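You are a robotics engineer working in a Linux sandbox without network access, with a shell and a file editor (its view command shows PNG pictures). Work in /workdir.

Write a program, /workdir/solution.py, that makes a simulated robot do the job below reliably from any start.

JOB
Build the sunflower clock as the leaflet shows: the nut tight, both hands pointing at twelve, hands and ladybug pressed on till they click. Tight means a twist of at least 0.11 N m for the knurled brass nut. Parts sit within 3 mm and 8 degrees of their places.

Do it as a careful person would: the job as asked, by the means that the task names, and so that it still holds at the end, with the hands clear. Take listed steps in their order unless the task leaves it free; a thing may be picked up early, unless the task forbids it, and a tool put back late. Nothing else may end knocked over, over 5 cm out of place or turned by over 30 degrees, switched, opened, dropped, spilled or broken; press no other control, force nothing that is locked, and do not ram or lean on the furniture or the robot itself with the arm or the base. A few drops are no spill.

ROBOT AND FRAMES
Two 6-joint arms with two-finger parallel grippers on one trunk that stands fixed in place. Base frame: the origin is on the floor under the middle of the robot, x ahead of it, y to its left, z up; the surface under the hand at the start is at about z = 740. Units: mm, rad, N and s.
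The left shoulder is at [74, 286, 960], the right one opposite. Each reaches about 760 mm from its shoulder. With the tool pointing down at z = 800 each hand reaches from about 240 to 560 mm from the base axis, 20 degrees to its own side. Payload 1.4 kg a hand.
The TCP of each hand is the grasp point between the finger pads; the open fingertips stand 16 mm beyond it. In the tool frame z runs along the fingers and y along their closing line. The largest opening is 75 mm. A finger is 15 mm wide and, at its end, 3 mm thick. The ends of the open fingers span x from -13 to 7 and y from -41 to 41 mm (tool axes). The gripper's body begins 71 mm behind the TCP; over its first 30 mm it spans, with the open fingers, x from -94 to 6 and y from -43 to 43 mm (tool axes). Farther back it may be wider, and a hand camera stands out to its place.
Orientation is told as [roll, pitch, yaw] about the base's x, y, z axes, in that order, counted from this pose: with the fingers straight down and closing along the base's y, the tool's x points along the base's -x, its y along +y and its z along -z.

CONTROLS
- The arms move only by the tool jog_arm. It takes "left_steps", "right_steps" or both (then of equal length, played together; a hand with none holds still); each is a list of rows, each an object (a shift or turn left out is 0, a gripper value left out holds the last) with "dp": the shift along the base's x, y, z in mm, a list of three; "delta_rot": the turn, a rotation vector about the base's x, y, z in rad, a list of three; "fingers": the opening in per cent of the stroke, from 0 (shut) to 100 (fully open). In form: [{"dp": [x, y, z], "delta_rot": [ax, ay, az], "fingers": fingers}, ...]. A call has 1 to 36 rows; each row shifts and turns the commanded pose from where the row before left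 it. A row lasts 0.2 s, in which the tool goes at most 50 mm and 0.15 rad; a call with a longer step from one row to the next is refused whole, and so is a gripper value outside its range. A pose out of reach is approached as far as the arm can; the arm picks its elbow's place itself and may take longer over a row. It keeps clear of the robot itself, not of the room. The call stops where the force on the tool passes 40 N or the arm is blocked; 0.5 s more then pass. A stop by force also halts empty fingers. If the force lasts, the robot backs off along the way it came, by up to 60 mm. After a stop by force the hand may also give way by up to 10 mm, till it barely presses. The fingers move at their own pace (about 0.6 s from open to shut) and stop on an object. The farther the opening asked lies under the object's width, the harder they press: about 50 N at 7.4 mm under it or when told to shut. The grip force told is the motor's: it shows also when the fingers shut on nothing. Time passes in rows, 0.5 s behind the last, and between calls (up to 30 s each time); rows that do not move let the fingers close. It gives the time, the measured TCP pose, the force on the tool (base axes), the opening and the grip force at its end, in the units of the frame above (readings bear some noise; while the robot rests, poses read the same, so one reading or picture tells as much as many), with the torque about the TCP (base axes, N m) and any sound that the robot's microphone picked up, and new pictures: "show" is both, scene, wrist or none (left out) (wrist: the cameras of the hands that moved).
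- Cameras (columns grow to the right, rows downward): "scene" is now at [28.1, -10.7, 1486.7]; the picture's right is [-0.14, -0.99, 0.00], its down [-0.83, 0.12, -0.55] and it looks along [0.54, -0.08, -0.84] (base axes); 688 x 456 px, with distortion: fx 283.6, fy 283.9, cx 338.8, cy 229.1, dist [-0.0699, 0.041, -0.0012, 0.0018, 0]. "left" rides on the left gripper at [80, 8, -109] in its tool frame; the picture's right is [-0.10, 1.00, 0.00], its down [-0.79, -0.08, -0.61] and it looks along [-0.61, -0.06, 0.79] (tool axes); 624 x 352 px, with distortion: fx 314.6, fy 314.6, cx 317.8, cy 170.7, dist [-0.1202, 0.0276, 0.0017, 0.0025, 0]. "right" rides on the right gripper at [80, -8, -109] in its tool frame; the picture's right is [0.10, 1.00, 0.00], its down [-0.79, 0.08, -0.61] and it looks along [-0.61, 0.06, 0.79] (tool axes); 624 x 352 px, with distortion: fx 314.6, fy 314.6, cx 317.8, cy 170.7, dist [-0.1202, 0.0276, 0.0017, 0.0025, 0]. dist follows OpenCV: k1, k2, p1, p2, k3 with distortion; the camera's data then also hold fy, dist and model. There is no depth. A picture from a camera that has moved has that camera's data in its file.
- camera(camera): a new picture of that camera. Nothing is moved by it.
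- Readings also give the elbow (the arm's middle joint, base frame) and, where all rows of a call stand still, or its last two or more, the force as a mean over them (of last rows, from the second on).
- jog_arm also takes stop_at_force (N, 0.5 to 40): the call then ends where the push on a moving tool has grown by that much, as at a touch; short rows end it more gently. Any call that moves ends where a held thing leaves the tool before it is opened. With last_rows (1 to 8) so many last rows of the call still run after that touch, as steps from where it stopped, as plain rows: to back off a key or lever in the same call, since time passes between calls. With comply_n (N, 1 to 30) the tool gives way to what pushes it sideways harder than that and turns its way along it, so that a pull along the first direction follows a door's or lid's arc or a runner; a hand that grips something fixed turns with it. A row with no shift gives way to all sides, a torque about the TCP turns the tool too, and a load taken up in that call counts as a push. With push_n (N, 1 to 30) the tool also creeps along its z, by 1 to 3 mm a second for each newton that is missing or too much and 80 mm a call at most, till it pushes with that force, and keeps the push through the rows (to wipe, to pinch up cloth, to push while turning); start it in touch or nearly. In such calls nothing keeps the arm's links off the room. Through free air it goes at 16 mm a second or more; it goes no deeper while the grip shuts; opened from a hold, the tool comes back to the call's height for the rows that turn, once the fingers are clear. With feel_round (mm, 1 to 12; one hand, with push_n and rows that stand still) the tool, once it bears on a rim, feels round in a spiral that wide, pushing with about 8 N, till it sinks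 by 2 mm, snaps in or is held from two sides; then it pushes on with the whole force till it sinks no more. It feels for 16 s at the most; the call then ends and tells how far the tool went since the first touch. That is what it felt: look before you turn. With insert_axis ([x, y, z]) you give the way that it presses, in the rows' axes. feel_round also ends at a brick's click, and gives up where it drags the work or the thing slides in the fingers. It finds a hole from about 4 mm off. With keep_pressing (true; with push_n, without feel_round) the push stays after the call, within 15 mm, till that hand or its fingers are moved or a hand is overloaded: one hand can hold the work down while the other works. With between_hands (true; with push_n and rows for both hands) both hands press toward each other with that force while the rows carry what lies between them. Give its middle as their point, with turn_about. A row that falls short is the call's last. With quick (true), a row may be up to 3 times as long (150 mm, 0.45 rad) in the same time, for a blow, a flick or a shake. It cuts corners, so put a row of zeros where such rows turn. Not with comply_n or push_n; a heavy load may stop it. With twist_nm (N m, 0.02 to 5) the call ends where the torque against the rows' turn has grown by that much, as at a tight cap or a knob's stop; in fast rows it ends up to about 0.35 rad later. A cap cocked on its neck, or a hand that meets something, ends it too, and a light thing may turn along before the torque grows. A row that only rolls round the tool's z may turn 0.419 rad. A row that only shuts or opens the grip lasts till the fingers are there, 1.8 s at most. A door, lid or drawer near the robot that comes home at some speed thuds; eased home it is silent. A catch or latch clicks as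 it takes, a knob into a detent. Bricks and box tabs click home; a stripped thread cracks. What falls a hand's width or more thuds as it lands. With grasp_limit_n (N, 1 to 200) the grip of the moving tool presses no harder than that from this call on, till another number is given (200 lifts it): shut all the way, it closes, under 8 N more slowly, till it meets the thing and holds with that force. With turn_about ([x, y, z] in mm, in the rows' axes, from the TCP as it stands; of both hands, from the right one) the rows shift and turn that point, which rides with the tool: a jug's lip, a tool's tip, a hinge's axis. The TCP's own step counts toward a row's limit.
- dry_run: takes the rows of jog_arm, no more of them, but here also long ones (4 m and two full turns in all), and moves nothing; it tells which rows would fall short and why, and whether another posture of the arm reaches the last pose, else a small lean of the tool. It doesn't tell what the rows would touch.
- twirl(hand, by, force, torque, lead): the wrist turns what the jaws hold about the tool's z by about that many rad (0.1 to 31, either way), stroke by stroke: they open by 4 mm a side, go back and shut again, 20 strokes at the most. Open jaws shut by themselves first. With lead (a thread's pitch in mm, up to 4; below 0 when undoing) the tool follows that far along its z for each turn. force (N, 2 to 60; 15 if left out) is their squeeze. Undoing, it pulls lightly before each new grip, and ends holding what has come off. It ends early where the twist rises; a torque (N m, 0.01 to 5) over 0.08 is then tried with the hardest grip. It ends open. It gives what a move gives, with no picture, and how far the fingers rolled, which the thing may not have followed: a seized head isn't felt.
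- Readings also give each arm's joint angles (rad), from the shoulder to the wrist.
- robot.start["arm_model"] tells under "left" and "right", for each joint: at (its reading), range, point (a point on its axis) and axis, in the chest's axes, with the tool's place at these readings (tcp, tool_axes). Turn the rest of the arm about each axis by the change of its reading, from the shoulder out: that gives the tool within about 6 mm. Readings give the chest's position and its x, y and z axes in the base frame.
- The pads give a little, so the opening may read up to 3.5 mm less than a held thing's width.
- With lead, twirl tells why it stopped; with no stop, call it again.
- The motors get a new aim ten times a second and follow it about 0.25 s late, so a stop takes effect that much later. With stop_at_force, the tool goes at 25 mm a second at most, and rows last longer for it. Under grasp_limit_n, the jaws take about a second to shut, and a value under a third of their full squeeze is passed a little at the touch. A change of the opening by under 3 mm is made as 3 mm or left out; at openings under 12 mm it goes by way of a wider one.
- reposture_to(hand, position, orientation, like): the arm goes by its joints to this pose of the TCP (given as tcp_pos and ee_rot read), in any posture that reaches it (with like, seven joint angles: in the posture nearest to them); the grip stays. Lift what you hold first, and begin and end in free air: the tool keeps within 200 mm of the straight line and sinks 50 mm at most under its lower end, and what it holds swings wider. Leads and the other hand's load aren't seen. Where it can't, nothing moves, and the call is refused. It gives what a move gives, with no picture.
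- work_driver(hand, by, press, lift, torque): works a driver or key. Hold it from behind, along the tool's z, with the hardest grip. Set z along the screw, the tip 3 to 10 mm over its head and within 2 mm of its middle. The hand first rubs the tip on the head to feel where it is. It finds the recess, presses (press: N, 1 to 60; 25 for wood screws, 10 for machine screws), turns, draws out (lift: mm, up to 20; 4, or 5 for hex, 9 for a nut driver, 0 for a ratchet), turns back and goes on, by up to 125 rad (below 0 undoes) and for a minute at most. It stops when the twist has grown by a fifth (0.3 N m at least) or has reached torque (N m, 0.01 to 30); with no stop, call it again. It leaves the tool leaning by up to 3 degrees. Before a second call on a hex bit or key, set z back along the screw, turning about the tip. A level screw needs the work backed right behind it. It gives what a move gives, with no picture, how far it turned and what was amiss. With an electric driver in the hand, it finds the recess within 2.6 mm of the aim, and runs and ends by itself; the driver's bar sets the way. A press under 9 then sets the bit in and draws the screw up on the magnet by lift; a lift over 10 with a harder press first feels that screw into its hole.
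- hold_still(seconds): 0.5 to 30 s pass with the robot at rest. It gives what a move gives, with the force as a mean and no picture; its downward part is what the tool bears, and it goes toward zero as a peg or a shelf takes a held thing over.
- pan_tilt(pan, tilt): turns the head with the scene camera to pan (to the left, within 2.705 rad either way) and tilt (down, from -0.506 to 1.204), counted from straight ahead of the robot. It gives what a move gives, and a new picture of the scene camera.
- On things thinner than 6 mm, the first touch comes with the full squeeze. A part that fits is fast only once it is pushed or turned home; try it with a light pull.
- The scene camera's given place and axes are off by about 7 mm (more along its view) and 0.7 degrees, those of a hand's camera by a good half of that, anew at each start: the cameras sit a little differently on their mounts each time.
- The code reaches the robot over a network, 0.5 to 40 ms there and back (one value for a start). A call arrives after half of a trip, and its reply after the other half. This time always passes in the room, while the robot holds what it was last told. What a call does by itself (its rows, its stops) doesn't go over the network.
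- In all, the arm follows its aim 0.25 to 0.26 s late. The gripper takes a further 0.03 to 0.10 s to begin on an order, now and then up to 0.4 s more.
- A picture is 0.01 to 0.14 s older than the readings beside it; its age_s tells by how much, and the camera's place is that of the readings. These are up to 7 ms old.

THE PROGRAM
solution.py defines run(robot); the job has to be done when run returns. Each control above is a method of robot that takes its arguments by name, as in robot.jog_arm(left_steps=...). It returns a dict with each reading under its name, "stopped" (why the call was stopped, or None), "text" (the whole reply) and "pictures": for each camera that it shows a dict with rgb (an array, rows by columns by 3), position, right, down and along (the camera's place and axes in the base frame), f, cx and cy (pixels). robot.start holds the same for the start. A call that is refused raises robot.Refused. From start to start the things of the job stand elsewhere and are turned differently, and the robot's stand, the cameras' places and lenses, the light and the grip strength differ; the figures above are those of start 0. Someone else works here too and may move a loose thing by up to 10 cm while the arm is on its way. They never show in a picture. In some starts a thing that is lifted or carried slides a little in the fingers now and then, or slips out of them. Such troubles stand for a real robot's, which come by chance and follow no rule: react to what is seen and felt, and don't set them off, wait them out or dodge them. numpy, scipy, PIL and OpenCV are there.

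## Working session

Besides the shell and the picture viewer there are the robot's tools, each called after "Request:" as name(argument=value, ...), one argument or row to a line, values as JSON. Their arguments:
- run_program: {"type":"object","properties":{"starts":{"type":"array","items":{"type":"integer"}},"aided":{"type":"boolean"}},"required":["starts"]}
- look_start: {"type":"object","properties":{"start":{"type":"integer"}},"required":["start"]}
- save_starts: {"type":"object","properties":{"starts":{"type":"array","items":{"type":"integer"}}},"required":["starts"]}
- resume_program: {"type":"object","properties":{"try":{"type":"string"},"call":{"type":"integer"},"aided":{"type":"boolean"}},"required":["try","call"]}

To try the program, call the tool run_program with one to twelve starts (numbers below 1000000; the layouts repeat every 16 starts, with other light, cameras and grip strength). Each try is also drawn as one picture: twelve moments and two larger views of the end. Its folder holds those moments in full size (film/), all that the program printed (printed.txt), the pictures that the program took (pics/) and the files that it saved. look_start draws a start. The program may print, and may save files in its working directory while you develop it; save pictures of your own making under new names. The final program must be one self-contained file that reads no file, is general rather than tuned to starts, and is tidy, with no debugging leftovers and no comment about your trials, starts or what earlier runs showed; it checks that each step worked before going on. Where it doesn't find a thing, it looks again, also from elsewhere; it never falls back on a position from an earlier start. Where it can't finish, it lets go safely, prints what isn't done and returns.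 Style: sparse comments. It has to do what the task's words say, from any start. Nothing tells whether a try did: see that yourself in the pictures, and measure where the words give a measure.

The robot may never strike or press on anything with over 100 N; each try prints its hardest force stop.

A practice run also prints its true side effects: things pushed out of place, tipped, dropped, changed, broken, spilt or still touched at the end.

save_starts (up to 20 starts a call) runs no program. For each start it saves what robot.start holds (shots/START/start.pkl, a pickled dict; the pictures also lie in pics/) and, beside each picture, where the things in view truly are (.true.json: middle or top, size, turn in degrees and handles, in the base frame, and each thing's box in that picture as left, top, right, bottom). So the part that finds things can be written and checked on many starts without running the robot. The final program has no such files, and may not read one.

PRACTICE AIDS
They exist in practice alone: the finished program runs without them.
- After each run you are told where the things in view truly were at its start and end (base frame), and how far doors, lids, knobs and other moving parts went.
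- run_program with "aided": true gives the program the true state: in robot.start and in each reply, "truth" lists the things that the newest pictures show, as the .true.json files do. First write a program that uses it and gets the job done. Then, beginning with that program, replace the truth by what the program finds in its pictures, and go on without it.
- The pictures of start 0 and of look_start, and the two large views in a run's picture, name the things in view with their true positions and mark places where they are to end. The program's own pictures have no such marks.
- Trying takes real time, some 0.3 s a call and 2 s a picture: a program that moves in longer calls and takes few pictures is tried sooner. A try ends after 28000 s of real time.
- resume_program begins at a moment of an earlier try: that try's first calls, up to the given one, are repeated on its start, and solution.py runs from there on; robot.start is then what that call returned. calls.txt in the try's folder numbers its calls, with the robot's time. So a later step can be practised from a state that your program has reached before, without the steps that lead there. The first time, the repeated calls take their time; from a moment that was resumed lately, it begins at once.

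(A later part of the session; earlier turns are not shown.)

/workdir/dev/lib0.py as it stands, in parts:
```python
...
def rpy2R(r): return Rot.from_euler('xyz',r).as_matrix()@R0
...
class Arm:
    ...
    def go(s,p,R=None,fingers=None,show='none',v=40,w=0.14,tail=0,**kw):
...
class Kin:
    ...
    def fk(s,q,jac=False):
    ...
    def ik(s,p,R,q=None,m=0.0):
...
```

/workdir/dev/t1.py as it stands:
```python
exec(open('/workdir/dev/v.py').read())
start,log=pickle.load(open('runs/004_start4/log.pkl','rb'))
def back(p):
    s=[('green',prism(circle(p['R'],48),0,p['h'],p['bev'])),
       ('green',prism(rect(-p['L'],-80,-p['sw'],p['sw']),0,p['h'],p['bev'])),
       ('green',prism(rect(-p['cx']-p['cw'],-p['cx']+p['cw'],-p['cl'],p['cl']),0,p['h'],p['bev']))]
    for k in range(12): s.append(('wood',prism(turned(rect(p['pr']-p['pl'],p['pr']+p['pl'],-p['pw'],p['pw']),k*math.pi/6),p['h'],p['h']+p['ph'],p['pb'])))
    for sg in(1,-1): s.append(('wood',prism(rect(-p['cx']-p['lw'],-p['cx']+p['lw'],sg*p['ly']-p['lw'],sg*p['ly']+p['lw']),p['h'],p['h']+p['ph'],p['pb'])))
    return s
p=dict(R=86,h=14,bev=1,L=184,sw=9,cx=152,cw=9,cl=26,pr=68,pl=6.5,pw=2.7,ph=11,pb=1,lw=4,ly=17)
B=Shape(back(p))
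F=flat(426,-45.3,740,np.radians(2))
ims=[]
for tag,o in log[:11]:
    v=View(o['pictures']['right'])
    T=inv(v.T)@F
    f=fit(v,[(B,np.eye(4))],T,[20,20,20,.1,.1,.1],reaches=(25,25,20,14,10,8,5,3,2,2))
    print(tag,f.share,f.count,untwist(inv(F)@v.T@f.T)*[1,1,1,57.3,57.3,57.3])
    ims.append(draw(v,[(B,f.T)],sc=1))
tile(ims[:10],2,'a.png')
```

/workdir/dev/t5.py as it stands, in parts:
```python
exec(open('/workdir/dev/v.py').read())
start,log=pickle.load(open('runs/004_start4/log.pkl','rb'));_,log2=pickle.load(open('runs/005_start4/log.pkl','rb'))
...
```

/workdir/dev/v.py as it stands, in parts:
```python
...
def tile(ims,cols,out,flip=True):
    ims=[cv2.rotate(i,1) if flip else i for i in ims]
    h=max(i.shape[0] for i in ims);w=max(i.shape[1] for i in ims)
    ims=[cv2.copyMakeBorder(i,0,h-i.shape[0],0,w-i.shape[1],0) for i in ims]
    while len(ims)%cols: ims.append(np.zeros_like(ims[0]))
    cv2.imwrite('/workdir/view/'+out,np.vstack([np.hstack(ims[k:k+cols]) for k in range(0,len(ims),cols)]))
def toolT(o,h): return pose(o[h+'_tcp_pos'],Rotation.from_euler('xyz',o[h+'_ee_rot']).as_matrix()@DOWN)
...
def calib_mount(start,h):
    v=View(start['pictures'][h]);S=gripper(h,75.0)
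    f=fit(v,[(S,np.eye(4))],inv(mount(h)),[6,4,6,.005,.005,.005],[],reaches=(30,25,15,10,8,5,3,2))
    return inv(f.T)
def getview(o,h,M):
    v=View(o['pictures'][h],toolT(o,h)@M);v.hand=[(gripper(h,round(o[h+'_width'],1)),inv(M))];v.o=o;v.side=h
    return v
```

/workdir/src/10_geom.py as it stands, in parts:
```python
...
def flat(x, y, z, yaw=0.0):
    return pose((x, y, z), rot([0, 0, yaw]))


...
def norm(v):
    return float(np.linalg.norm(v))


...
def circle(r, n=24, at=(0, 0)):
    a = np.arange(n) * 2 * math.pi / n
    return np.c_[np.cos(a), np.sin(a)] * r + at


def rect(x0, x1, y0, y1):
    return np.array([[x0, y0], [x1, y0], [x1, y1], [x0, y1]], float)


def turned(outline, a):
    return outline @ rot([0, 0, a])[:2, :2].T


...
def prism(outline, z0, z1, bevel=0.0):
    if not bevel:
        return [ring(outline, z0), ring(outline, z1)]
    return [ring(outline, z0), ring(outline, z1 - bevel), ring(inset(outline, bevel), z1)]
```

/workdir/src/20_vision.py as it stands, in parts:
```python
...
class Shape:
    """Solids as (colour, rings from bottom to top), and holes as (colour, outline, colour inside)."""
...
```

```bash
cd /workdir && cat dev/t2.py && cat > dev/t8.py <<'E'
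exec(open('/workdir/dev/v.py').read())
sys.path.insert(0,'dev');from lib0 import Kin
import matplotlib;matplotlib.use('Agg');import matplotlib.pyplot as plt
start,log=pickle.load(open('runs/006_start4/log.pkl','rb'))
def back(p):
    s=[('green',prism(circle(p['R'],48),0,p['h'],p['bev'])),
       ('green',prism(rect(-p['L'],-80,-p['sw'],p['sw']),0,p['h'],p['bev'])),
       ('green',prism(rect(-p['cx']-p['cw'],-p['cx']+p['cw'],-p['cl'],p['cl']),0,p['h'],p['bev']))]
    for k in range(12): s.append(('wood',prism(turned(rect(p['pr']-p['pl'],p['pr']+p['pl'],-p['pw'],p['pw']),k*math.pi/6),p['h'],p['h']+p['ph'],p['pb'])))
    for sg in(1,-1): s.append(('wood',prism(rect(-p['cx']-p['lw'],-p['cx']+p['lw'],sg*p['ly']-p['lw'],sg*p['ly']+p['lw']),p['h'],p['h']+p['ph'],p['pb'])))
    return s
p=dict(R=86.2,h=15.5,bev=.6,L=183.5,sw=10.35,cx=145,cw=10.8,cl=29.3,pr=68,pl=7,pw=3.04,ph=10.7,pb=.6,lw=4.15,ly=19)
B=Shape(back(p));M=calib_mount(start,'right');k=Kin(start,'right')
F=flat(426,-45.3,740,np.radians(2));out=[];prev=None
for tag,o in log:
    v=getview(o,'right',M)
    f=fit(v,[(B,np.eye(4))],inv(v.T)@F if prev is None else inv(v.T)@prev,[20,20,20,.1,.1,.1],v.hand,reaches=(20,14,10,8,5,3,2,2) if prev is None else (8,5,3,2,2))
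    prev=v.T@f.T
    Tt=F@inv(f.T)@inv(M)
    qr=np.array(o['right_joint angles'])[k.IDX]
    qt=k.ik(Tt[:3,3],Tt[:3,:3],qr)
    out.append((tag,o['cmd'],qr,qt,Tt,toolT(o,'right'),np.array(o['right_mean force']),np.array(o['right_moment']),f.share))
pickle.dump(out,open('dev/sweep.pkl','wb'))
fig,ax=plt.subplots(2,3,figsize=(18,11))
for j in range(6):
    d=[x for x in out if x[0]=='j%d'%j];a=ax.flat[j];c=np.array([x[1][j] for x in d]);c0=out[0][1][j]
    a.plot(c-c0,[x[2][j]-c0 for x in d],'.-',label='read');a.plot(c-c0,[x[3][j]-c0 for x in d],'.-',label='true');a.plot(c-c0,c-c0,'k:');a.grid();a.set_title('j%d'%j)
plt.tight_layout();plt.savefig('view/a.png',dpi=85)
print(min(x[-1] for x in out))
E
time python3 dev/t8.py
```

```text
exec(open('/workdir/dev/t1.py').read().split('ims=[]')[0])
_,log2=pickle.load(open('runs/005_start4/log.pkl','rb'))
M={h:calib_mount(start,h) for h in SIDE}
p.update(cx=144,ly=18,cl=27,sw=10,cw=10)
B=Shape(back(p))
views=[];Ts=[]
for tag,o in log+log2:
    if tag not in('back','backL','stem','mov','small') or not o['pictures']: continue
    h=list(o['pictures'])[0];v=getview(o,h,M[h])
    T=inv(v.T)@F
    f=fit(v,[(B,np.eye(4))],T,[10,10,10,.04,.04,.05],v.hand,reaches=(20,14,10,8,5,3,2,2))
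    if f.good(.5,150): views.append(v);Ts.append(f.T);v.tag=tag
    else: print('bad',tag,f.share,f.count)
p,Ts,SS=bundle2(lambda p,k:back(p),p,[k for k in p if k not in('R',)],views,Ts,list(range(len(Ts))),[0]*len(Ts),[20,20,20,.1,.1,.1],others=[v.hand for v in views],freef=False)
B=SS[0]
for v,T in zip(views,Ts): print(v.tag,untwist(inv(F)@v.T@T)*DEG,v.o[v.side+'_joint angles'])
tile([draw(v,[(B,T)],v.hand,sc=1) for v,T in zip(views,Ts)][4:12],2,'a.png')
pickle.dump((p,[(v.o,v.side,T) for v,T in zip(views,Ts)],M),open('dev/back.pkl','wb'))
p,Ts,SS=bundle2(lambda p,k:back(p),p,[k for k in p if k not in('R',)],views,Ts,list(range(len(Ts))),[0]*len(Ts),[20,20,20,.1,.1,.1],others=[v.hand for v in views],freef=True,reaches=(2,2))Traceback (most recent call last):
  File "/workdir/dev/t8.py", line 3, in <module>
    import matplotlib;matplotlib.use('Agg');import matplotlib.pyplot as plt
    ^^^^^^^^^^^^^^^^^
ModuleNotFoundError: No module named 'matplotlib'

real	0m1.144s
user	0m0.969s
sys	0m0.162s
```

```bash
cd /workdir && cat >> dev/v.py <<'E'
def plot(series,title='',size=(520,400)):
    im=np.full((size[1],size[0],3),255,np.uint8)
    X=np.concatenate([np.ravel(s[0]) for s in series]);Y=np.concatenate([np.ravel(s[1]) for s in series])
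    x0,x1,y0,y1=X.min(),X.max()+1e-9,Y.min(),Y.max()+1e-9
    px=lambda x,y:(int(55+(x-x0)/(x1-x0)*(size[0]-65)),int(size[1]-25-(y-y0)/(y1-y0)*(size[1]-45)))
    def ticks(a,b):
        s=10**np.floor(np.log10((b-a)/3));s*=1 if (b-a)/s<9 else 2 if (b-a)/s<18 else 5
        return np.arange(np.ceil(a/s),b/s)*s
    for x in ticks(x0,x1): cv2.line(im,px(x,y0),px(x,y1),(220,220,220));cv2.putText(im,'%.3g'%x,(px(x,y0)[0]-12,size[1]-8),0,.38,(0,0,0))
    for y in ticks(y0,y1): cv2.line(im,px(x0,y),px(x1,y),(220,220,220));cv2.putText(im,'%.3g'%y,(2,px(x0,y)[1]+4),0,.38,(0,0,0))
    for s,c in zip(series,[(200,0,0),(0,0,220),(0,150,0),(0,0,0),(200,0,200),(0,160,200)]*5):
        P=[px(x,y) for x,y in zip(*s[:2])]
        if len(s)<3: cv2.polylines(im,[np.array(P)],False,c,1,cv2.LINE_AA)
        for q in P: cv2.circle(im,q,2,c,-1)
    cv2.putText(im,title,(60,14),0,.5,(0,0,0));return im
E
sed -i '/matplotlib/d;/^fig,ax/,$d' dev/t8.py && cat > dev/t9.py <<'E'
exec(open('/workdir/dev/v.py').read())
out=pickle.load(open('dev/sweep.pkl','rb'));ims=[]
for j in range(6):
    d=[x for x in out if x[0]=='j%d'%j];c=np.array([x[1][j] for x in d]);c0=out[0][1][j]
    ims.append(plot([(1e3*(c-c0),[1e3*(x[2][j]-c0) for x in d]),(1e3*(c-c0),[1e3*(x[3][j]-c0) for x in d]),(1e3*(c-c0),1e3*(c-c0))],'j%d'%j))
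tile(ims,3,'a.png',False)
print(min(x[-1] for x in out))
E
time python3 dev/t8.py; python3 dev/t9.py
```

```text
0.9217149491761458
real	0m15.512s
user	0m15.409s
sys	0m0.318s
```

View /workdir/view/a.png

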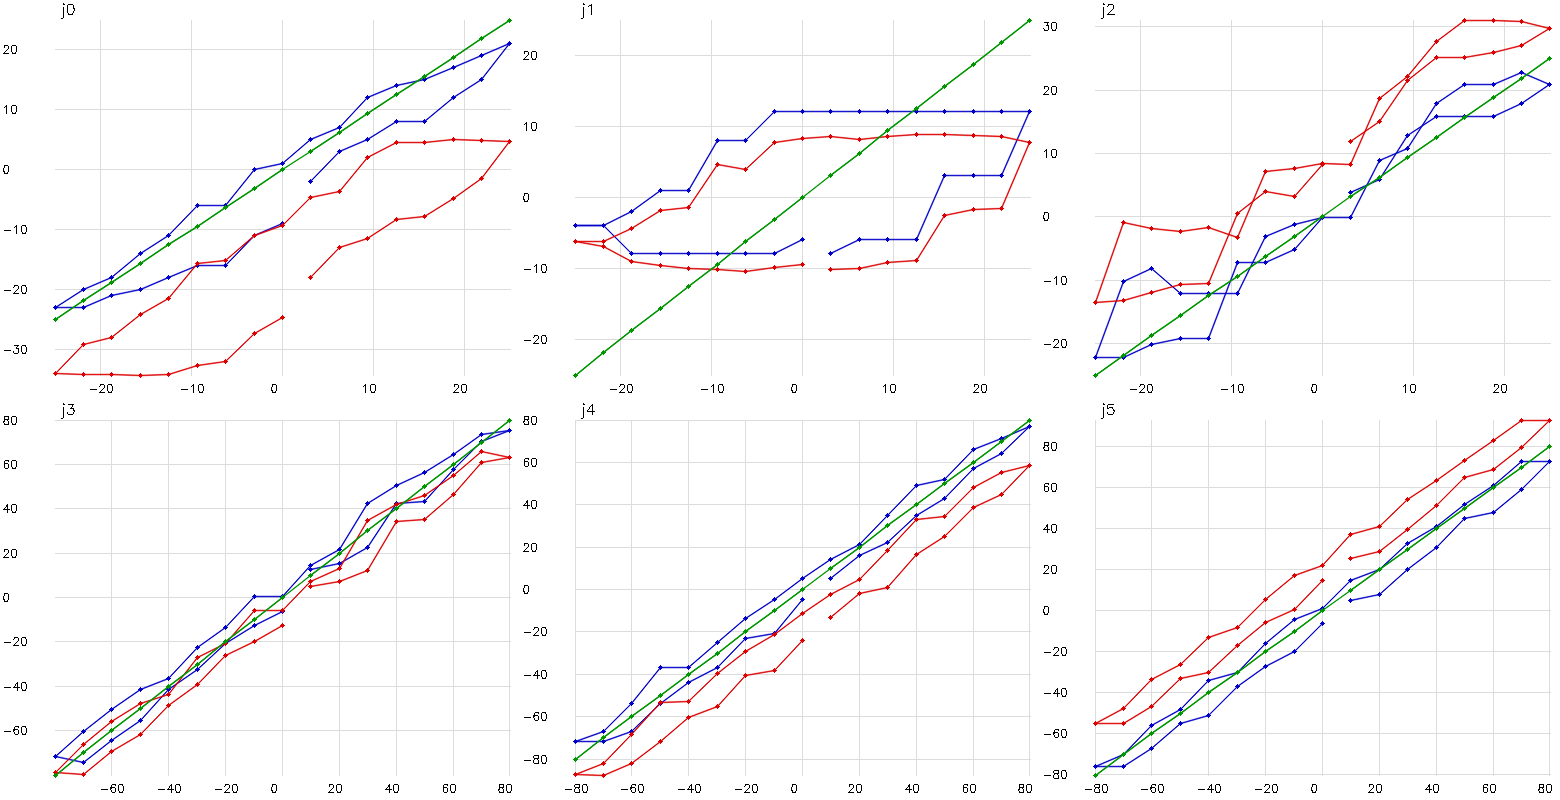

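```bash
cd /workdir && cat > dev/t9.py <<'E'
exec(open('/workdir/dev/v.py').read())
sys.path.insert(0,'dev');from lib0 import Kin
start,log=pickle.load(open('runs/006_start4/log.pkl','rb'));k=Kin(start,'right')
out=pickle.load(open('dev/sweep.pkl','rb'));q0=out[0][1]
np.set_printoptions(precision=1,formatter={'float':lambda x:'%5.1f'%x})
for x,(t,o) in list(zip(out,log))[:100]:
    p,R,J,_=k.fk(x[2],True)
    tau=J.T@np.r_[x[6]/1e3,x[7]]
    print(x[0],1e3*(x[1]-q0)[int(x[0][1]) if x[0]!='go' else 0:][:1],1e3*(x[2]-q0),1e3*(x[3]-x[2]),'tau',tau*10,'tcp-fk',x[5][:3,3]-p, round(o['t'],1))
E
python3 dev/t9.py
```

```text
go [  0.0] [ -4.0 -19.9   5.8   0.5  -3.9  -2.0] [-14.2  -4.2  10.6  -9.1 -16.4  20.5] tau [  1.3   4.7   9.9   6.8  -0.4  -0.2] tcp-fk [ -0.3  -0.1  -0.5] 5.1
j0 [  3.1] [ -2.0 -14.9  -0.2   3.5  -1.9  -2.0] [-16.0  -3.5   9.0  -6.7 -17.8  20.8] tau [  0.2   0.6   3.8   3.3  -0.0  -0.6] tcp-fk [ -0.2  -0.1  -0.2] 6.2
j0 [  6.2] [  3.0 -12.9  -1.2   7.5  -1.9  -2.0] [-16.0  -4.0   9.1  -8.2 -17.8  21.7] tau [ -0.1   2.7   7.2   5.2   0.1  -0.3] tcp-fk [  0.1  -0.1  -0.2] 7.4
j0 [  9.4] [  5.0 -12.9  -1.2   5.5  -1.9  -1.0] [-16.5  -1.9   7.3  -4.5 -17.3  21.1] tau [  0.8   0.6   4.6   4.1  -0.4  -0.2] tcp-fk [ -0.1  -0.6  -0.7] 8.5
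j0 [ 12.5] [  8.0 -10.9  -1.2   5.5  -1.9  -1.0] [-16.2  -4.1  10.7  -7.7 -18.1  21.1] tau [ -1.1   0.6   2.4   2.0   0.5  -0.6] tcp-fk [ -0.3  -0.4  -0.4] 9.7
j0 [ 15.6] [  8.0 -10.9   8.8  -6.5  -1.9  -4.0] [-15.8  -3.2   8.3  -6.6 -17.6  21.5] tau [ -1.8  -2.6  -3.5  -1.7   0.4  -0.2] tcp-fk [ -0.2   0.1  -0.3] 10.8
j0 [ 18.8] [ 12.0 -10.9   8.8  -6.5  -1.9  -2.0] [-16.8  -3.5   8.9  -7.3 -18.1  19.1] tau [ -1.1   2.3   4.2   2.7   0.2  -0.3] tcp-fk [  0.3  -0.5   0.0] 12.0
j0 [ 21.9] [ 15.0 -10.9   8.8  -5.5  -1.9  -2.0] [-16.5  -3.5   8.9  -8.4 -18.4  20.1] tau [ -1.3   2.6   4.9   3.2   0.9  -0.4] tcp-fk [  0.1   0.2  -0.2] 13.1
j0 [ 25.0] [ 21.0  -7.9  -3.2   7.5  -1.9  -2.0] [-16.3  -3.2   8.8  -9.0 -16.5  20.0] tau [ -1.5   4.7   9.5   6.6   0.4  -0.3] tcp-fk [  0.4  -0.2  -0.3] 14.2
j0 [ 21.9] [ 19.0  -7.9  -5.2   7.5  -1.9  -2.0] [-14.1  -2.9  10.2  -8.6 -16.2  20.5] tau [ -1.5   2.7   6.5   4.7   0.7  -0.3] tcp-fk [ -0.4   0.0  -0.7] 15.4
j0 [ 18.8] [ 17.0  -7.9  -3.2  -1.5  -1.9  -2.0] [-12.0  -2.2   6.9  -5.0 -16.1  21.4] tau [ -1.2  -1.7  -2.7  -1.3   0.4  -0.0] tcp-fk [ -0.2   0.1  -0.2] 16.5
j0 [ 15.6] [ 15.0  -7.9  -3.2   0.5  -1.9   1.0] [-10.5  -2.4   7.6  -6.6 -16.4  20.8] tau [  0.3  -0.1   2.0   2.0  -0.4   0.1] tcp-fk [ -0.2   0.2  -0.6] 17.7
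j0 [ 12.5] [ 14.0  -7.9  -3.2   0.5  -1.9  -1.0] [ -9.4  -2.4   7.7  -6.5 -15.9  22.6] tau [  1.3  -0.9  -0.3   0.3  -0.6   0.1] tcp-fk [ -0.2   0.2  -0.6] 18.8
j0 [  9.4] [ 12.0  -7.9  -3.2   0.5  -1.9  -2.0] [-10.0  -3.2   9.9  -8.7 -17.0  20.6] tau [ -0.0  -2.5  -2.3  -0.8  -0.1   0.4] tcp-fk [ -0.2   0.3  -0.4] 19.9
j0 [  6.2] [  7.0  -7.9  -1.2  -1.5  -1.9  -2.0] [-10.7  -2.3   7.7  -4.6 -15.9  21.5] tau [  0.2  -4.2  -4.8  -2.2  -0.3   0.3] tcp-fk [ -0.3  -0.4  -0.3] 21.1
j0 [  3.1] [  5.0  -7.9  -1.2   0.5  -1.9  -2.0] [ -9.6  -2.4   8.3  -7.2 -16.4  21.4] tau [  1.9  -0.8  -1.4  -0.9  -0.9   0.8] tcp-fk [ -0.2   0.2  -0.5] 22.2
j0 [  0.0] [  1.0  -7.9  -1.2   0.5  -1.9  -2.0] [-10.2  -2.4   8.4  -6.8 -16.0  20.9] tau [  1.1  -1.4  -0.5   0.2  -0.3   0.3] tcp-fk [ -0.2  -0.4  -0.4] 23.4
j0 [ -3.1] [  0.0  -7.9  -1.2   0.5  -1.9  -2.0] [-10.9  -2.7   9.1  -7.7 -16.2  20.1] tau [  1.4   0.9   4.0   3.4  -0.5   0.1] tcp-fk [ -0.0  -0.6  -0.5] 24.5
j0 [ -6.2] [ -6.0  -7.9  -1.2   0.5  -1.9  -2.0] [ -9.2  -2.1   8.1  -6.6 -16.2  20.5] tau [  1.2   0.6   2.0   1.7   0.1  -0.2] tcp-fk [ -0.6   0.3  -0.7] 25.7
j0 [ -9.4] [ -6.0  -7.9  -0.2   0.5  -1.9  -2.0] [ -9.7  -2.3   7.6  -7.0 -16.6  20.2] tau [ -0.0  -1.0  -1.3  -0.4  -0.3   0.2] tcp-fk [ -0.1   0.4  -0.6] 26.8
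j0 [-12.5] [-11.0  -7.9  -0.2   0.5  -1.9  -2.0] [-10.5  -2.9   8.9  -8.0 -16.7  19.9] tau [  0.6  -1.7  -4.5  -3.4   0.1   0.0] tcp-fk [ -0.1  -0.1  -0.5] 27.9
j0 [-15.6] [-14.0  -7.9  -0.2   0.5  -1.9  -4.0] [-10.1  -2.6   8.6  -7.8 -16.1  21.4] tau [  1.3   0.5   0.6   0.5  -0.5   0.1] tcp-fk [ -0.1  -0.1  -0.6] 29.1
j0 [-18.8] [-18.0  -7.9  -0.2   0.5  -1.9  -2.0] [ -9.9  -2.4   8.3  -7.2 -16.4  19.8] tau [  1.6  -0.6   0.1   0.4  -0.9   0.3] tcp-fk [ -0.2   0.1  -0.5] 30.2
j0 [-21.9] [-20.0  -7.9  -0.2   0.5  -1.9  -2.0] [ -9.2  -1.9   7.4  -6.4 -16.8  19.4] tau [  0.2  -0.7   0.0   0.5  -0.4   0.3] tcp-fk [ -0.5   0.4  -0.5] 31.4
j0 [-25.0] [-23.0  -5.9  -0.2   0.5  -1.9  -2.0] [-11.0  -4.8   9.3  -8.3 -16.6  19.6] tau [  1.6   2.1   4.1   2.6  -0.5  -0.1] tcp-fk [  0.1  -0.3   0.4] 32.5
j0 [-21.9] [-23.0  -7.9  -0.2   0.5  -1.9  -2.0] [-11.1  -2.8   9.3  -8.2 -16.5  19.9] tau [ -1.5  -0.2  -1.8  -1.6   0.5   0.2] tcp-fk [ -0.2  -0.2  -0.4] 33.7
j0 [-18.8] [-21.0  -5.9  -0.2   1.5  -1.9  -2.0] [-13.2  -4.6   9.1  -8.5 -16.8  19.9] tau [  0.7   0.7   4.7   4.1  -0.1  -0.2] tcp-fk [  0.4  -0.2   0.0] 34.8
j0 [-15.6] [-20.0  -5.9  -0.2   0.5  -1.9  -2.0] [-14.2  -4.4   9.0  -7.5 -16.9  19.9] tau [ -1.2  -1.5  -1.3  -0.3   0.6  -0.2] tcp-fk [  0.1  -0.2   0.2] 36.0
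j0 [-12.5] [-18.0  -5.9  -0.2   0.5  -1.9  -2.0] [-16.1  -4.3   8.7  -7.2 -16.8  19.9] tau [ -0.3  -0.5   1.2   1.5   0.9  -0.2] tcp-fk [ -0.2  -0.3   0.5] 37.1
j0 [ -9.4] [-16.0  -5.9  -0.2   0.5  -1.9  -4.0] [-16.7  -3.8   8.0  -6.7 -17.0  20.6] tau [ -0.9  -2.0  -2.7  -1.5   0.3  -0.0] tcp-fk [  0.2  -0.4   0.4] 38.2
j0 [ -6.2] [-16.0  -5.9  -0.2   3.5  -1.9  -4.0] [-16.0  -4.1   8.7  -7.7 -16.5  21.3] tau [ -0.4   0.1   3.6   3.4   0.2  -0.2] tcp-fk [  0.0  -0.0   0.2] 39.4
j0 [ -3.1] [-11.0  -7.9  -0.2   0.5  -1.9  -4.0] [-16.4  -1.9   8.5  -6.6 -16.9  21.2] tau [ -0.9  -1.1  -3.5  -2.5   0.0   0.4] tcp-fk [ -0.2  -0.3  -0.8] 40.5
j0 [  0.0] [ -9.0  -7.9   3.8   0.5  -1.9  -2.0] [-15.7  -2.0   8.2  -7.5 -16.9  19.0] tau [ -1.6  -2.9  -5.3  -3.5   0.7  -0.3] tcp-fk [ -0.3   0.1  -0.5] 41.7
j1 [  3.1] [ -7.0  -7.9   6.8  -3.5  -1.9  -2.0] [-15.7  -2.2   8.9  -7.1 -16.2  19.9] tau [ -1.1  -3.5  -4.0  -1.7   0.4  -0.6] tcp-fk [ -0.4  -0.1  -0.6] 42.8
j1 [  6.2] [ -7.0  -5.9   6.8  -3.5  -1.9  -6.0] [-15.6  -4.0   8.8  -7.5 -16.2  20.5] tau [  0.7  -0.3   2.1   2.3  -0.3   0.2] tcp-fk [ -0.2  -0.0   0.0] 44.0
j1 [  9.4] [ -6.0  -5.9   6.8  -3.5   2.1  -4.0] [-15.1  -3.2   8.8  -7.4 -18.5  21.0] tau [ -1.6   0.9   4.7   4.2   0.7  -0.1] tcp-fk [ -0.5   0.4  -0.5] 45.1
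j1 [ 12.5] [ -6.0  -5.9   6.8  -3.5   2.1  -4.0] [-14.2  -3.0   8.6  -7.4 -17.6  22.0] tau [ -0.4  -1.1   1.0   1.7   0.2  -0.7] tcp-fk [ -0.6   0.5  -0.5] 46.2
j1 [ 15.6] [ -7.0   3.1   6.8  -3.5  -1.9  -4.0] [-13.6  -5.6  10.0  -8.4 -16.9  21.3] tau [  0.3   0.6   5.4   4.8  -0.2  -0.1] tcp-fk [ -0.3   0.1   0.2] 47.4
j1 [ 18.8] [ -4.0   3.1   6.8  -3.5   0.1  -2.0] [-16.7  -4.8  10.3  -9.0 -17.8  18.9] tau [ -0.8  -0.4   2.1   2.3   0.3   0.0] tcp-fk [  0.0  -0.4  -0.2] 48.5
j1 [ 21.9] [ -4.0   3.1   6.8  -3.5   0.1  -2.0] [-16.5  -4.6  10.3  -9.2 -17.7  19.0] tau [ -0.5  -1.4   0.2   1.3   0.3  -0.2] tcp-fk [  0.0  -0.4  -0.3] 49.7
j1 [ 25.0] [ -4.0  12.1   6.8   0.5   0.1  -2.0] [-16.3  -4.4   8.2  -8.8 -17.4  19.4] tau [ -1.5   2.1   6.5   5.2   0.9  -0.5] tcp-fk [  0.3   0.1   0.2] 50.8
j1 [ 21.9] [ -4.0  12.1   1.8  -1.5   0.1  -2.0] [-15.8  -3.5   9.7  -7.7 -16.7  20.1] tau [  0.2   0.3   2.3   2.2  -0.0  -0.2] tcp-fk [ -0.3  -0.5  -0.3] 52.0
j1 [ 18.8] [ -4.0  12.1   1.8  -1.5   0.1  -2.0] [-15.8  -3.3   9.4  -7.4 -16.9  20.0] tau [ -0.1   1.4   4.2   3.3   0.1  -0.1] tcp-fk [ -0.5  -0.5  -0.2] 53.1
j1 [ 15.6] [ -4.0  12.1   1.8  -1.5   0.1  -2.0] [-15.7  -3.2   9.3  -7.3 -16.9  20.1] tau [ -1.0   0.3   0.8   0.7   0.5  -0.2] tcp-fk [ -0.4  -0.4  -0.2] 54.2
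j1 [ 12.5] [ -4.0  12.1   1.8   0.5   0.1  -2.0] [-15.8  -3.2   9.1  -8.3 -17.2  19.8] tau [  0.7   2.2   3.2   1.8  -0.4   0.2] tcp-fk [ -0.3  -0.3  -0.1] 55.4
j1 [  9.4] [ -4.0  12.1  -3.2   5.5   0.1  -2.0] [-15.6  -3.5   9.9  -8.7 -17.0  20.1] tau [  0.3   1.9   5.7   4.4  -0.1  -0.3] tcp-fk [ -0.5  -0.3  -0.1] 56.5
j1 [  6.2] [ -4.0  12.1  -3.2   1.5   0.1  -2.0] [-15.5  -3.8  10.6  -7.8 -16.9  20.0] tau [ -1.8  -0.5  -2.8  -2.5   0.7   0.0] tcp-fk [ -0.3  -0.4  -0.0] 57.7
j1 [  3.1] [ -6.0  12.1  -1.2   0.5  -1.9  -2.0] [-13.8  -3.5   7.8  -8.4 -16.6  19.2] tau [ -0.6   0.1  -3.0  -3.1   0.3   0.2] tcp-fk [  0.3   0.6   0.4] 58.8
j1 [  0.0] [ -4.0  12.1  -3.2   0.5  -1.9  -2.0] [-15.8  -3.7  10.0  -8.4 -16.7  19.3] tau [  0.3   0.8   0.8   0.3   0.1  -0.1] tcp-fk [  0.0  -0.3   0.0] 60.0
j1 [ -3.1] [ -4.0  12.1  -3.2   3.5  -1.9  -2.0] [-15.4  -4.2  10.7 -10.5 -16.2  19.9] tau [  0.5   1.6   1.5   0.5  -0.2   0.2] tcp-fk [  0.3  -0.1   0.1] 61.1
j1 [ -6.2] [ -4.0   8.1  -1.2  -1.5  -1.9  -2.0] [-15.5  -4.0   9.9  -9.3 -16.4  19.5] tau [ -0.6  -1.6  -6.2  -5.2   0.6   0.4] tcp-fk [  0.2  -0.2   0.3] 62.3
j1 [ -9.4] [ -4.0   8.1  -1.2   0.5  -1.9  -2.0] [-15.3  -3.5   8.5  -9.6 -16.1  19.8] tau [ -0.4   3.3   0.2  -1.7   0.5   0.0] tcp-fk [  0.4   0.1   0.3] 63.4
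j1 [-12.5] [ -4.0   1.1  -1.2   0.5  -1.9  -2.0] [-14.9  -2.4   7.5  -7.2 -15.6  20.5] tau [  0.2  -1.3  -5.2  -4.3  -0.2   0.1] tcp-fk [  0.2  -0.0  -0.1] 64.5
j1 [-15.6] [ -4.0   1.1  -1.2   3.5  -1.9  -2.0] [-15.0  -2.9   8.1  -7.9 -16.0  20.1] tau [ -0.1   3.0   1.9   0.0   0.1   0.1] tcp-fk [  0.3  -0.1   0.1] 65.7
j1 [-18.8] [ -4.0  -1.9  -3.2   3.5  -1.9  -2.0] [-15.0  -2.4   8.7  -6.9 -16.1  19.9] tau [ -0.0   3.6  -0.5  -2.6   0.3   0.0] tcp-fk [ -0.2  -0.4  -0.0] 66.8
j1 [-21.9] [ -4.0  -3.9  -3.2   3.5  -1.9  -2.0] [-15.2  -2.3   9.9  -8.1 -16.7  19.6] tau [ -0.3   0.7  -3.0  -3.5   0.1   0.2] tcp-fk [ -0.1  -0.5  -0.3] 68.0
j1 [-25.0] [ -6.0  -3.9  -3.2   5.5  -1.9  -2.0] [-13.1  -2.3   9.0  -7.4 -16.5  19.4] tau [ -0.7   3.8   1.6  -0.9   0.5  -0.4] tcp-fk [ -0.3   0.2  -0.2] 69.1
j1 [-21.9] [ -4.0  -3.9  -3.2   5.5  -1.9  -2.0] [-14.9  -2.9   9.6  -8.0 -16.3  19.8] tau [ -0.1   1.6  -2.1  -3.2  -0.1   0.3] tcp-fk [  0.3  -0.4  -0.1] 70.3
j1 [-18.8] [ -6.0  -7.9  -1.2   3.5  -1.9  -2.0] [-12.9  -1.1   6.3  -6.1 -16.3  19.6] tau [ -0.6  -2.4  -6.9  -5.5   0.2   0.2] tcp-fk [ -0.2   0.4   0.1] 71.4
j1 [-15.6] [ -6.0  -7.9   1.8  -3.5  -1.9  -2.0] [-13.2  -1.6   7.9  -5.0 -16.8  19.8] tau [ -0.2  -2.9  -6.3  -4.5   0.2   0.1] tcp-fk [ -0.6  -0.1  -0.2] 72.5
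j1 [-12.5] [ -4.0  -7.9   1.8  -1.5   0.1  -2.0] [-14.9  -2.1   8.7  -7.7 -18.0  20.0] tau [  0.1  -2.0  -4.8  -3.5   0.0  -0.2] tcp-fk [ -0.2   0.0  -0.3] 73.7
j1 [ -9.4] [ -4.0  -7.9   1.8   0.5   0.1  -2.0] [-15.1  -2.2   9.2  -7.6 -18.5  19.5] tau [  0.2  -0.3  -0.6  -0.5  -0.1  -0.1] tcp-fk [ -0.3  -0.3  -0.4] 74.8
j1 [ -6.2] [ -4.0  -7.9   1.8   0.5   0.1  -2.0] [-14.8  -2.4   9.4  -8.5 -18.0  20.1] tau [ -1.6  -1.2  -1.9  -1.0   0.3   0.0] tcp-fk [ -0.3   0.1  -0.5] 76.0
j1 [ -3.1] [ -4.0  -7.9   1.8  -3.5   0.1  -2.0] [-14.8  -1.8   8.4  -5.8 -18.1  20.0] tau [ -0.4  -2.7  -4.6  -2.8   0.2  -0.1] tcp-fk [ -0.5  -0.3  -0.7] 77.1
j1 [  0.0] [ -6.0  -5.9   1.8   1.5  -1.9  -2.0] [-12.8  -3.5   8.5  -5.7 -16.2  19.7] tau [  1.0   0.5   2.8   2.3  -0.2  -0.0] tcp-fk [ -0.6  -0.3  -0.1] 78.3
j2 [  3.1] [ -6.0  -5.9   3.8   0.5  -1.9  -2.0] [-12.9  -3.9   8.1  -8.2 -16.3  19.5] tau [  0.3  -2.1  -3.8  -2.4  -0.1  -0.0] tcp-fk [  0.2   0.2   0.2] 79.4
j2 [  6.3] [ -4.0  -5.9   5.8  -1.5  -1.9  -2.0] [-14.8  -4.4   9.1  -7.6 -16.2  19.7] tau [ -0.4  -1.6  -1.1  -0.0   0.6   0.1] tcp-fk [  0.2  -0.4   0.1] 80.5
j2 [  9.4] [ -6.0  -5.9  12.8   0.5  -1.9  -2.0] [-12.5  -4.4   8.7  -9.1 -15.7  20.1] tau [ -1.7  -1.5  -2.4  -1.4   0.6   0.1] tcp-fk [ -0.3   0.4   0.1] 81.7
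j2 [ 12.5] [ -4.0  -7.9  15.8  -3.5  -1.9  -2.0] [-14.4  -2.7   9.4  -8.1 -15.8  20.5] tau [  0.8  -2.4  -5.2  -3.6  -0.3   0.2] tcp-fk [ -0.1  -0.1  -0.7] 82.8
j2 [ 15.6] [ -4.0  -5.9  15.8  -1.5  -1.9  -2.0] [-14.4  -4.6   9.4  -8.5 -15.8  20.2] tau [ -0.1   0.6   0.7   0.4  -0.2   0.1] tcp-fk [  0.1  -0.0   0.0] 84.0
j2 [ 18.8] [ -4.0  -5.9  15.8  -1.5  -1.9  -2.0] [-14.6  -4.8  10.1  -8.9 -16.2  19.8] tau [  1.4  -2.2  -3.3  -1.7  -0.5   0.1] tcp-fk [  0.1  -0.0  -0.1] 85.1
j2 [ 21.9] [ -2.0  -5.9  17.8   0.5   2.1  -2.0] [-16.2  -4.4   9.2  -9.3 -18.0  21.3] tau [  0.8  -2.7  -3.6  -1.9  -0.3   0.3] tcp-fk [  0.1  -0.0   0.2] 86.2
j2 [ 25.0] [ -2.0  -7.9  20.8  -1.5   2.1  -2.0] [-16.5  -1.7   8.9  -7.4 -18.9  20.7] tau [ -2.0  -1.8  -4.2  -2.7   1.1  -0.1] tcp-fk [ -0.6  -0.4  -0.8] 87.4
j2 [ 21.9] [ -2.0  -7.9  22.8  -1.5   2.1  -2.0] [-16.2  -2.2   8.0  -8.2 -18.5  21.0] tau [ -0.1  -2.0  -2.6  -1.2   0.2  -0.1] tcp-fk [ -0.1  -0.0  -0.5] 88.5
j2 [ 18.8] [ -2.0  -5.9  20.8   0.5   2.1  -2.0] [-16.3  -4.2  10.2  -9.8 -18.8  20.5] tau [ -0.5   2.7   5.8   4.0   0.1  -0.1] tcp-fk [ -0.3  -0.1  -0.2] 89.7
j2 [ 15.6] [ -2.0  -5.9  20.8   0.5   2.1  -2.0] [-16.1  -4.2  10.1  -9.7 -18.6  20.7] tau [ -1.7   2.4   5.5   3.9   0.7  -0.5] tcp-fk [ -0.3  -0.2  -0.2] 90.8
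j2 [ 12.5] [ -2.0  -5.9  17.8   1.5   2.1  -2.0] [-15.7  -4.1   9.8  -9.1 -18.0  21.4] tau [  0.4   2.2   5.5   3.8  -0.1  -0.2] tcp-fk [ -0.3   0.1  -0.1] 92.0
j2 [  9.4] [ -2.0  -5.9  10.8   5.5   2.1  -2.0] [-15.8  -4.4  11.2 -10.2 -18.2  21.4] tau [ -0.7   3.5   6.9   4.6   0.5  -0.2] tcp-fk [ -0.2  -0.1  -0.2] 93.1
j2 [  6.3] [ -4.0  -5.9   8.8   3.5   2.1  -2.0] [-13.8  -3.8   9.8  -6.8 -18.3  21.3] tau [  0.5   3.1   6.8   4.8  -0.1  -0.4] tcp-fk [ -0.8   0.4  -0.3] 94.2
j2 [  3.1] [ -4.0  -3.9  -0.2   3.5   2.1  -2.0] [-13.5  -4.0   8.5  -6.4 -17.9  21.6] tau [ -0.9   1.1   3.1   2.9   0.4  -0.5] tcp-fk [ -0.4   0.3   0.2] 95.4
j2 [  0.0] [ -2.0  -3.9  -0.2   1.5   2.1  -2.0] [-15.8  -3.9   8.5  -6.4 -18.4  21.0] tau [ -1.6   0.0   0.4   0.4   0.7  -0.4] tcp-fk [  0.1  -0.1   0.1] 96.5
j2 [ -3.1] [ -2.0  -3.9  -1.2   3.5   2.1  -2.0] [-15.7  -3.8   8.8  -8.4 -18.4  21.2] tau [ -0.3   4.4   9.2   6.3   0.4  -0.3] tcp-fk [  0.0   0.1   0.2] 97.7
j2 [ -6.3] [ -2.0  -3.9  -3.2   1.5   2.1  -2.0] [-15.8  -4.5  10.3  -7.5 -18.8  20.8] tau [  0.3   3.9   7.0   4.6   0.1  -0.2] tcp-fk [ -0.2  -0.5  -0.0] 98.8
j2 [ -9.4] [ -2.0  -3.9 -12.2   5.5   2.1  -2.0] [-15.3  -3.8   8.8  -7.5 -18.0  21.2] tau [  1.4   1.3   3.6   2.9  -0.6   0.1] tcp-fk [ -0.0  -0.1   0.1] 100.0
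j2 [-12.5] [ -4.0  -3.9 -12.2   1.5   2.1  -2.0] [-13.3  -4.8  10.5  -7.0 -18.0  21.3] tau [  0.2  -0.6  -1.1  -0.6  -0.1   0.2] tcp-fk [ -0.6   0.4  -0.1] 101.1
j2 [-15.6] [ -2.0  -3.9 -12.2   3.5   2.1  -2.0] [-15.1  -4.4   9.9  -8.4 -17.7  21.6] tau [ -0.3   0.5   3.6   3.0   0.0  -0.4] tcp-fk [  0.1   0.2  -0.1] 102.2
j2 [-18.8] [ -4.0  -3.9  -8.2  -8.5   0.1  -2.0] [-13.0  -3.1   6.2  -5.9 -16.0  21.9] tau [ -0.9  -0.3  -2.3  -2.0   0.7   0.3] tcp-fk [  0.3   0.7   0.5] 103.4
j2 [-21.9] [ -4.0  -3.9 -10.2  -5.5   0.1  -2.0] [-13.1  -4.2   9.2  -6.6 -16.3  21.9] tau [ -1.0   2.9   6.0   4.1   0.3  -0.1] tcp-fk [ -0.1   0.2   0.3] 104.5
j2 [-25.0] [ -4.0  -3.9 -22.2   0.5   0.1  -2.0] [-13.3  -3.4   8.6  -7.4 -16.8  21.4] tau [ -0.1   3.4   8.2   6.1   0.0  -0.3] tcp-fk [  0.2   0.2  -0.1] 105.7
j2 [-21.9] [ -4.0  -3.9 -22.2  -1.5   0.1  -2.0] [-13.3  -3.6   9.0  -5.9 -16.7  21.6] tau [ -0.1  -0.2  -1.6  -1.7   0.4   0.0] tcp-fk [ -0.1  -0.0  -0.0] 106.8
j2 [-18.8] [ -4.0  -3.9 -20.2   0.5   0.1  -2.0] [-13.1  -3.5   8.3  -6.4 -16.5  21.8] tau [  0.2  -1.2  -0.2   0.5  -0.0  -0.2] tcp-fk [  0.0   0.1   0.0] 108.0
j2 [-15.6] [ -4.0  -3.9 -19.2  -1.5   0.1  -2.0] [-13.1  -3.3   8.4  -5.3 -16.5  21.9] tau [ -0.1  -2.4  -4.0  -2.5   0.2  -0.2] tcp-fk [ -0.2   0.0  -0.1] 109.1
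j2 [-12.5] [ -4.0  -3.9 -19.2  -1.5   0.1  -2.0] [-13.2  -3.2   8.6  -5.6 -16.6  21.5] tau [  0.0  -0.0   0.4   0.2  -0.1   0.1] tcp-fk [ -0.3   0.0  -0.1] 110.3
j2 [ -9.4] [ -4.0  -3.9  -7.2  -1.5   0.1  -2.0] [-13.1  -2.5   7.6  -4.5 -16.6  21.6] tau [ -1.3   0.3   0.2   0.2   0.5  -0.2] tcp-fk [ -0.6   0.2  -0.3] 111.4
j2 [ -6.3] [ -4.0  -3.9  -7.2   3.5   0.1  -2.0] [-13.2  -4.1  11.2  -8.3 -16.9  21.4] tau [ -0.5  -0.3   0.8   1.2   0.5  -0.4] tcp-fk [ -0.7   0.1  -0.4] 112.5
j2 [ -3.1] [ -4.0  -3.9  -5.2   1.5   0.1  -2.0] [-13.2  -3.6   8.3  -5.6 -17.0  21.1] tau [  0.8  -2.2  -4.0  -2.8  -0.1  -0.1] tcp-fk [ -0.5   0.2   0.1] 113.7
j2 [  0.0] [ -4.0  -3.9  -0.2  -1.5   0.1  -2.0] [-13.1  -3.7   8.4  -6.7 -16.9  21.4] tau [ -0.8  -1.5  -0.8  -0.1  -0.0   0.2] tcp-fk [ -0.1  -0.0   0.0] 114.8
j3 [ 10.0] [ -2.0  -3.9  -1.2  12.5   0.1  -2.0] [-14.8  -3.5   8.1  -7.7 -16.4  21.7] tau [  0.8   0.5   1.5   0.9  -0.0   0.1] tcp-fk [ -0.1   0.3   0.1] 116.0
j3 [ 20.0] [ -4.0  -3.9   3.8  15.5   0.1  -2.0] [-12.9  -3.7   8.4  -8.5 -16.6  21.8] tau [ -1.4  -0.8  -1.1  -0.8   0.4  -0.2] tcp-fk [ -0.1   0.2   0.1] 117.1
j3 [ 30.0] [ -2.0  -3.9   3.8  22.5   0.1  -2.0] [-14.9  -4.0   9.2 -10.3 -16.6  21.7] tau [  0.3   0.7   1.5   0.9   0.2   0.2] tcp-fk [ -0.0  -0.1   0.1] 118.3
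```

```bash
cd /workdir && cat > solution.py <<'E'
import sys,pickle; sys.path.insert(0,'/workdir/dev')
from lib0 import *
def run(robot):
    L=Arm(robot,'left');A=Arm(robot,'right')
    log=[]
    k=Kin(robot.start,'right')
    L.go([300,400,950],rpy2R([0,0,0]))
    st=dict(p=A.p.copy(),R=A.R.copy())
    def rec(o,tag):
        o=dict(o);o.pop('truth',None);o['cmd']=k.ik(st['p'],st['R'],q0);log.append((tag,o));return o
    def path(poses,tag,show='wrist',tail=0,**kw):
        rows=[]
        for p,R in poses:
            d=p-st['p'];rv=Rot.from_matrix(R@st['R'].T).as_rotvec()
            n=int(max(1,np.ceil(np.linalg.norm(d)/40),np.ceil(np.linalg.norm(rv)/.14)))
            rows+=[{'dp':list(d/n),'delta_rot':list(rv/n)}]*n;st.update(p=p,R=R)
        return rec(robot.jog_arm(right_steps=rows+[{}]*tail,show=show,**kw),tag)
    P=np.array([385,-70,815.]);R=rpy2R([0,0,0.3]);q0=k.ik(P,R)
    path([(P,R)],'go')
    for i in range(6): robot.hold_still(seconds=0.5);rec(robot.camera(camera='right'),'hold')
    for i in range(8): path([(P,R)],'zero')
    for i in range(8): path([(P+[0,0.05*(i%2),0],R)],'tiny')
    for i in range(3): robot.hold_still(seconds=6);rec(robot.camera(camera='right'),'hold6')
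    rng=np.random.default_rng(0)
    def away(): path([(P+rng.normal(0,25,3)+[0,0,50],rpy2R([0,0,0.3]+rng.normal(0,.1,3)))],'away','none')
    for i in range(8):
        away();path([(P+[0,0,30],R)]+[(P+[0,0,z],R) for z in np.linspace(25,0,6)],'down',tail=1)
    db=np.array([.01,.025,.012,.015,.015,.015])
    for i in range(8):
        away();path([(P,R)]+[k.fk(q0+db*a*(-1)**j) for j,a in enumerate(np.linspace(1.6,0,12))],'dither',tail=1)
    for i in range(8):
        away();path([(P,R)]+[k.fk(q0+db*a*(-1)**(j//2)) for j,a in enumerate(np.linspace(1.6,0,24))],'dither2',tail=1)
    for i in range(8):
        away();path([k.fk(q0+db*a*[1,-1,-1,1,1,1]) for a in [3,3,2.5,2,1.5,1,.75,.5,.25,0]],'oneway',tail=1)
    for i in range(8):
        away();path([k.fk(q0+db*a*[1,-1,-1,1,1,1]) for a in [3,3,3,0]],'onefast',tail=1)
    pickle.dump((robot.start,log),open('log.pkl','wb'))
E
cat > dev/t8.py <<'E'
exec(open('/workdir/dev/v.py').read())
sys.path.insert(0,'dev');from lib0 import Kin
start,log=pickle.load(open(sys.argv[1]+'/log.pkl','rb'))
def back(p):
    s=[('green',prism(circle(p['R'],48),0,p['h'],p['bev'])),
       ('green',prism(rect(-p['L'],-80,-p['sw'],p['sw']),0,p['h'],p['bev'])),
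       ('green',prism(rect(-p['cx']-p['cw'],-p['cx']+p['cw'],-p['cl'],p['cl']),0,p['h'],p['bev']))]
    for k in range(12): s.append(('wood',prism(turned(rect(p['pr']-p['pl'],p['pr']+p['pl'],-p['pw'],p['pw']),k*math.pi/6),p['h'],p['h']+p['ph'],p['pb'])))
    for sg in(1,-1): s.append(('wood',prism(rect(-p['cx']-p['lw'],-p['cx']+p['lw'],sg*p['ly']-p['lw'],sg*p['ly']+p['lw']),p['h'],p['h']+p['ph'],p['pb'])))
    return s
p=dict(R=86.2,h=15.5,bev=.6,L=183.5,sw=10.35,cx=145,cw=10.8,cl=29.3,pr=68,pl=7,pw=3.04,ph=10.7,pb=.6,lw=4.15,ly=19)
B=Shape(back(p));M=calib_mount(start,'right');k=Kin(start,'right')
F=flat(426,-45.3,740,np.radians(2));out=[];prev=None
np.set_printoptions(precision=1,formatter={'float':lambda x:'%5.1f'%x})
for tag,o in log:
    if not o['pictures']: continue
    v=getview(o,'right',M)
    f=fit(v,[(B,np.eye(4))],inv(v.T)@F if prev is None else inv(v.T)@prev,[20,20,20,.1,.1,.1],v.hand,reaches=(20,14,10,8,5,3,2,2) if prev is None else (8,5,3,2,2))
    prev=v.T@f.T
    Tt=F@inv(f.T)@inv(M)
    qr=np.array(o['right_joint angles'])[k.IDX]
    qt=k.ik(Tt[:3,3],Tt[:3,:3],qr)
    pc=k.fk(o['cmd'])[0]
    print('%8s'%tag,1e3*(qr-o['cmd']),'true',1e3*(qt-o['cmd']),'tcp',Tt[:3,3]-pc,'read',np.array(o['right_tcp_pos'])-pc,'F',np.array(o.get('right_mean force',o['right_contact_force'])),o['t'])
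E
```

```text
(no output)
```

Request:
run_program(
  starts=[4],
  aided=true,
)

```text
start 4: the program ran to its end; ended at 222 s after 116 calls; force stops 0; side effects: none; picture: runs/007_start4/film.png
truly, at the start (base frame, mm): green clock back middle [377.0, -47.0, 758.0], turned -88.0 degrees; black clock movement middle [440.0, -216.0, 772.0], turned -123.0 degrees; orange petal middle [254.0, 196.0, 747.0], turned -89.0 degrees; yellow petal middle [380.0, 326.0, 747.0], turned 63.0 degrees; yellow petal middle [483.0, 350.0, 747.0], turned -170.0 degrees; orange petal middle [287.0, 393.0, 747.0], turned -110.0 degrees; yellow petal middle [312.0, 303.0, 747.0], turned 101.0 degrees; yellow petal middle [324.0, 495.0, 747.0], turned 34.0 degrees; orange petal middle [389.0, 104.0, 747.0], turned 30.0 degrees; yellow petal middle [558.0, 475.0, 747.0], turned 78.0 degrees; orange petal middle [509.0, 241.0, 747.0], turned -131.0 degrees; yellow petal middle [364.0, 215.0, 747.0], turned 22.0 degrees; yellow petal middle [561.0, 154.0, 747.0], turned 20.0 degrees; brown clock dial middle [521.0, -382.0, 771.0], turned -91.0 degrees; green leaf middle [266.0, -247.0, 747.0], turned 80.0 degrees; green leaf middle [357.0, -190.0, 747.0], turned -94.0 degrees
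truly, at the end (base frame, mm): green clock back middle [377.0, -47.0, 758.0], turned -88.0 degrees; black clock movement middle [440.0, -216.0, 772.0], turned -123.0 degrees; orange petal middle [254.0, 196.0, 747.0], turned -89.0 degrees; yellow petal middle [380.0, 326.0, 747.0], turned 63.0 degrees; yellow petal middle [483.0, 350.0, 747.0], turned -170.0 degrees; orange petal middle [287.0, 393.0, 747.0], turned -110.0 degrees; yellow petal middle [312.0, 303.0, 747.0], turned 101.0 degrees; yellow petal middle [324.0, 495.0, 747.0], turned 34.0 degrees; orange petal middle [389.0, 104.0, 747.0], turned 30.0 degrees; yellow petal middle [658.0, 288.0, 747.0], turned 22.0 degrees; yellow petal middle [558.0, 475.0, 747.0], turned 78.0 degrees; orange petal middle [509.0, 241.0, 747.0], turned -131.0 degrees; yellow petal middle [364.0, 215.0, 747.0], turned 22.0 degrees; yellow petal middle [561.0, 154.0, 747.0], turned 20.0 degrees; brown clock dial middle [521.0, -382.0, 771.0], turned -91.0 degrees; green leaf middle [266.0, -247.0, 747.0], turned 80.0 degrees
left go [300 400 950] [0. 0. 0.] -> [296.3 398.7 950.2] [0.004, 0.002, 0.003] [-1.3, -1.2, -0.8] None t 2.0
```

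```bash
cd /workdir && python3 dev/t8.py runs/007_start4
```

```text
      go [ -2.0 -14.9  -5.2  12.5   0.1  -4.0] true [-18.7 -20.7   7.4  -1.9 -20.0  16.9] tcp [  3.0  -2.1   6.6] read [  0.7  -0.6   6.8] F [ -2.7  -2.0  -0.1] 4.7Traceback (most recent call last):
  File "/workdir/dev/t8.py", line 17, in <module>
    v=getview(o,'right',M)
  File "<string>", line 117, in getview
  File "<string>", line 18, in toolT
KeyError: 'right_tcp_pos'
```

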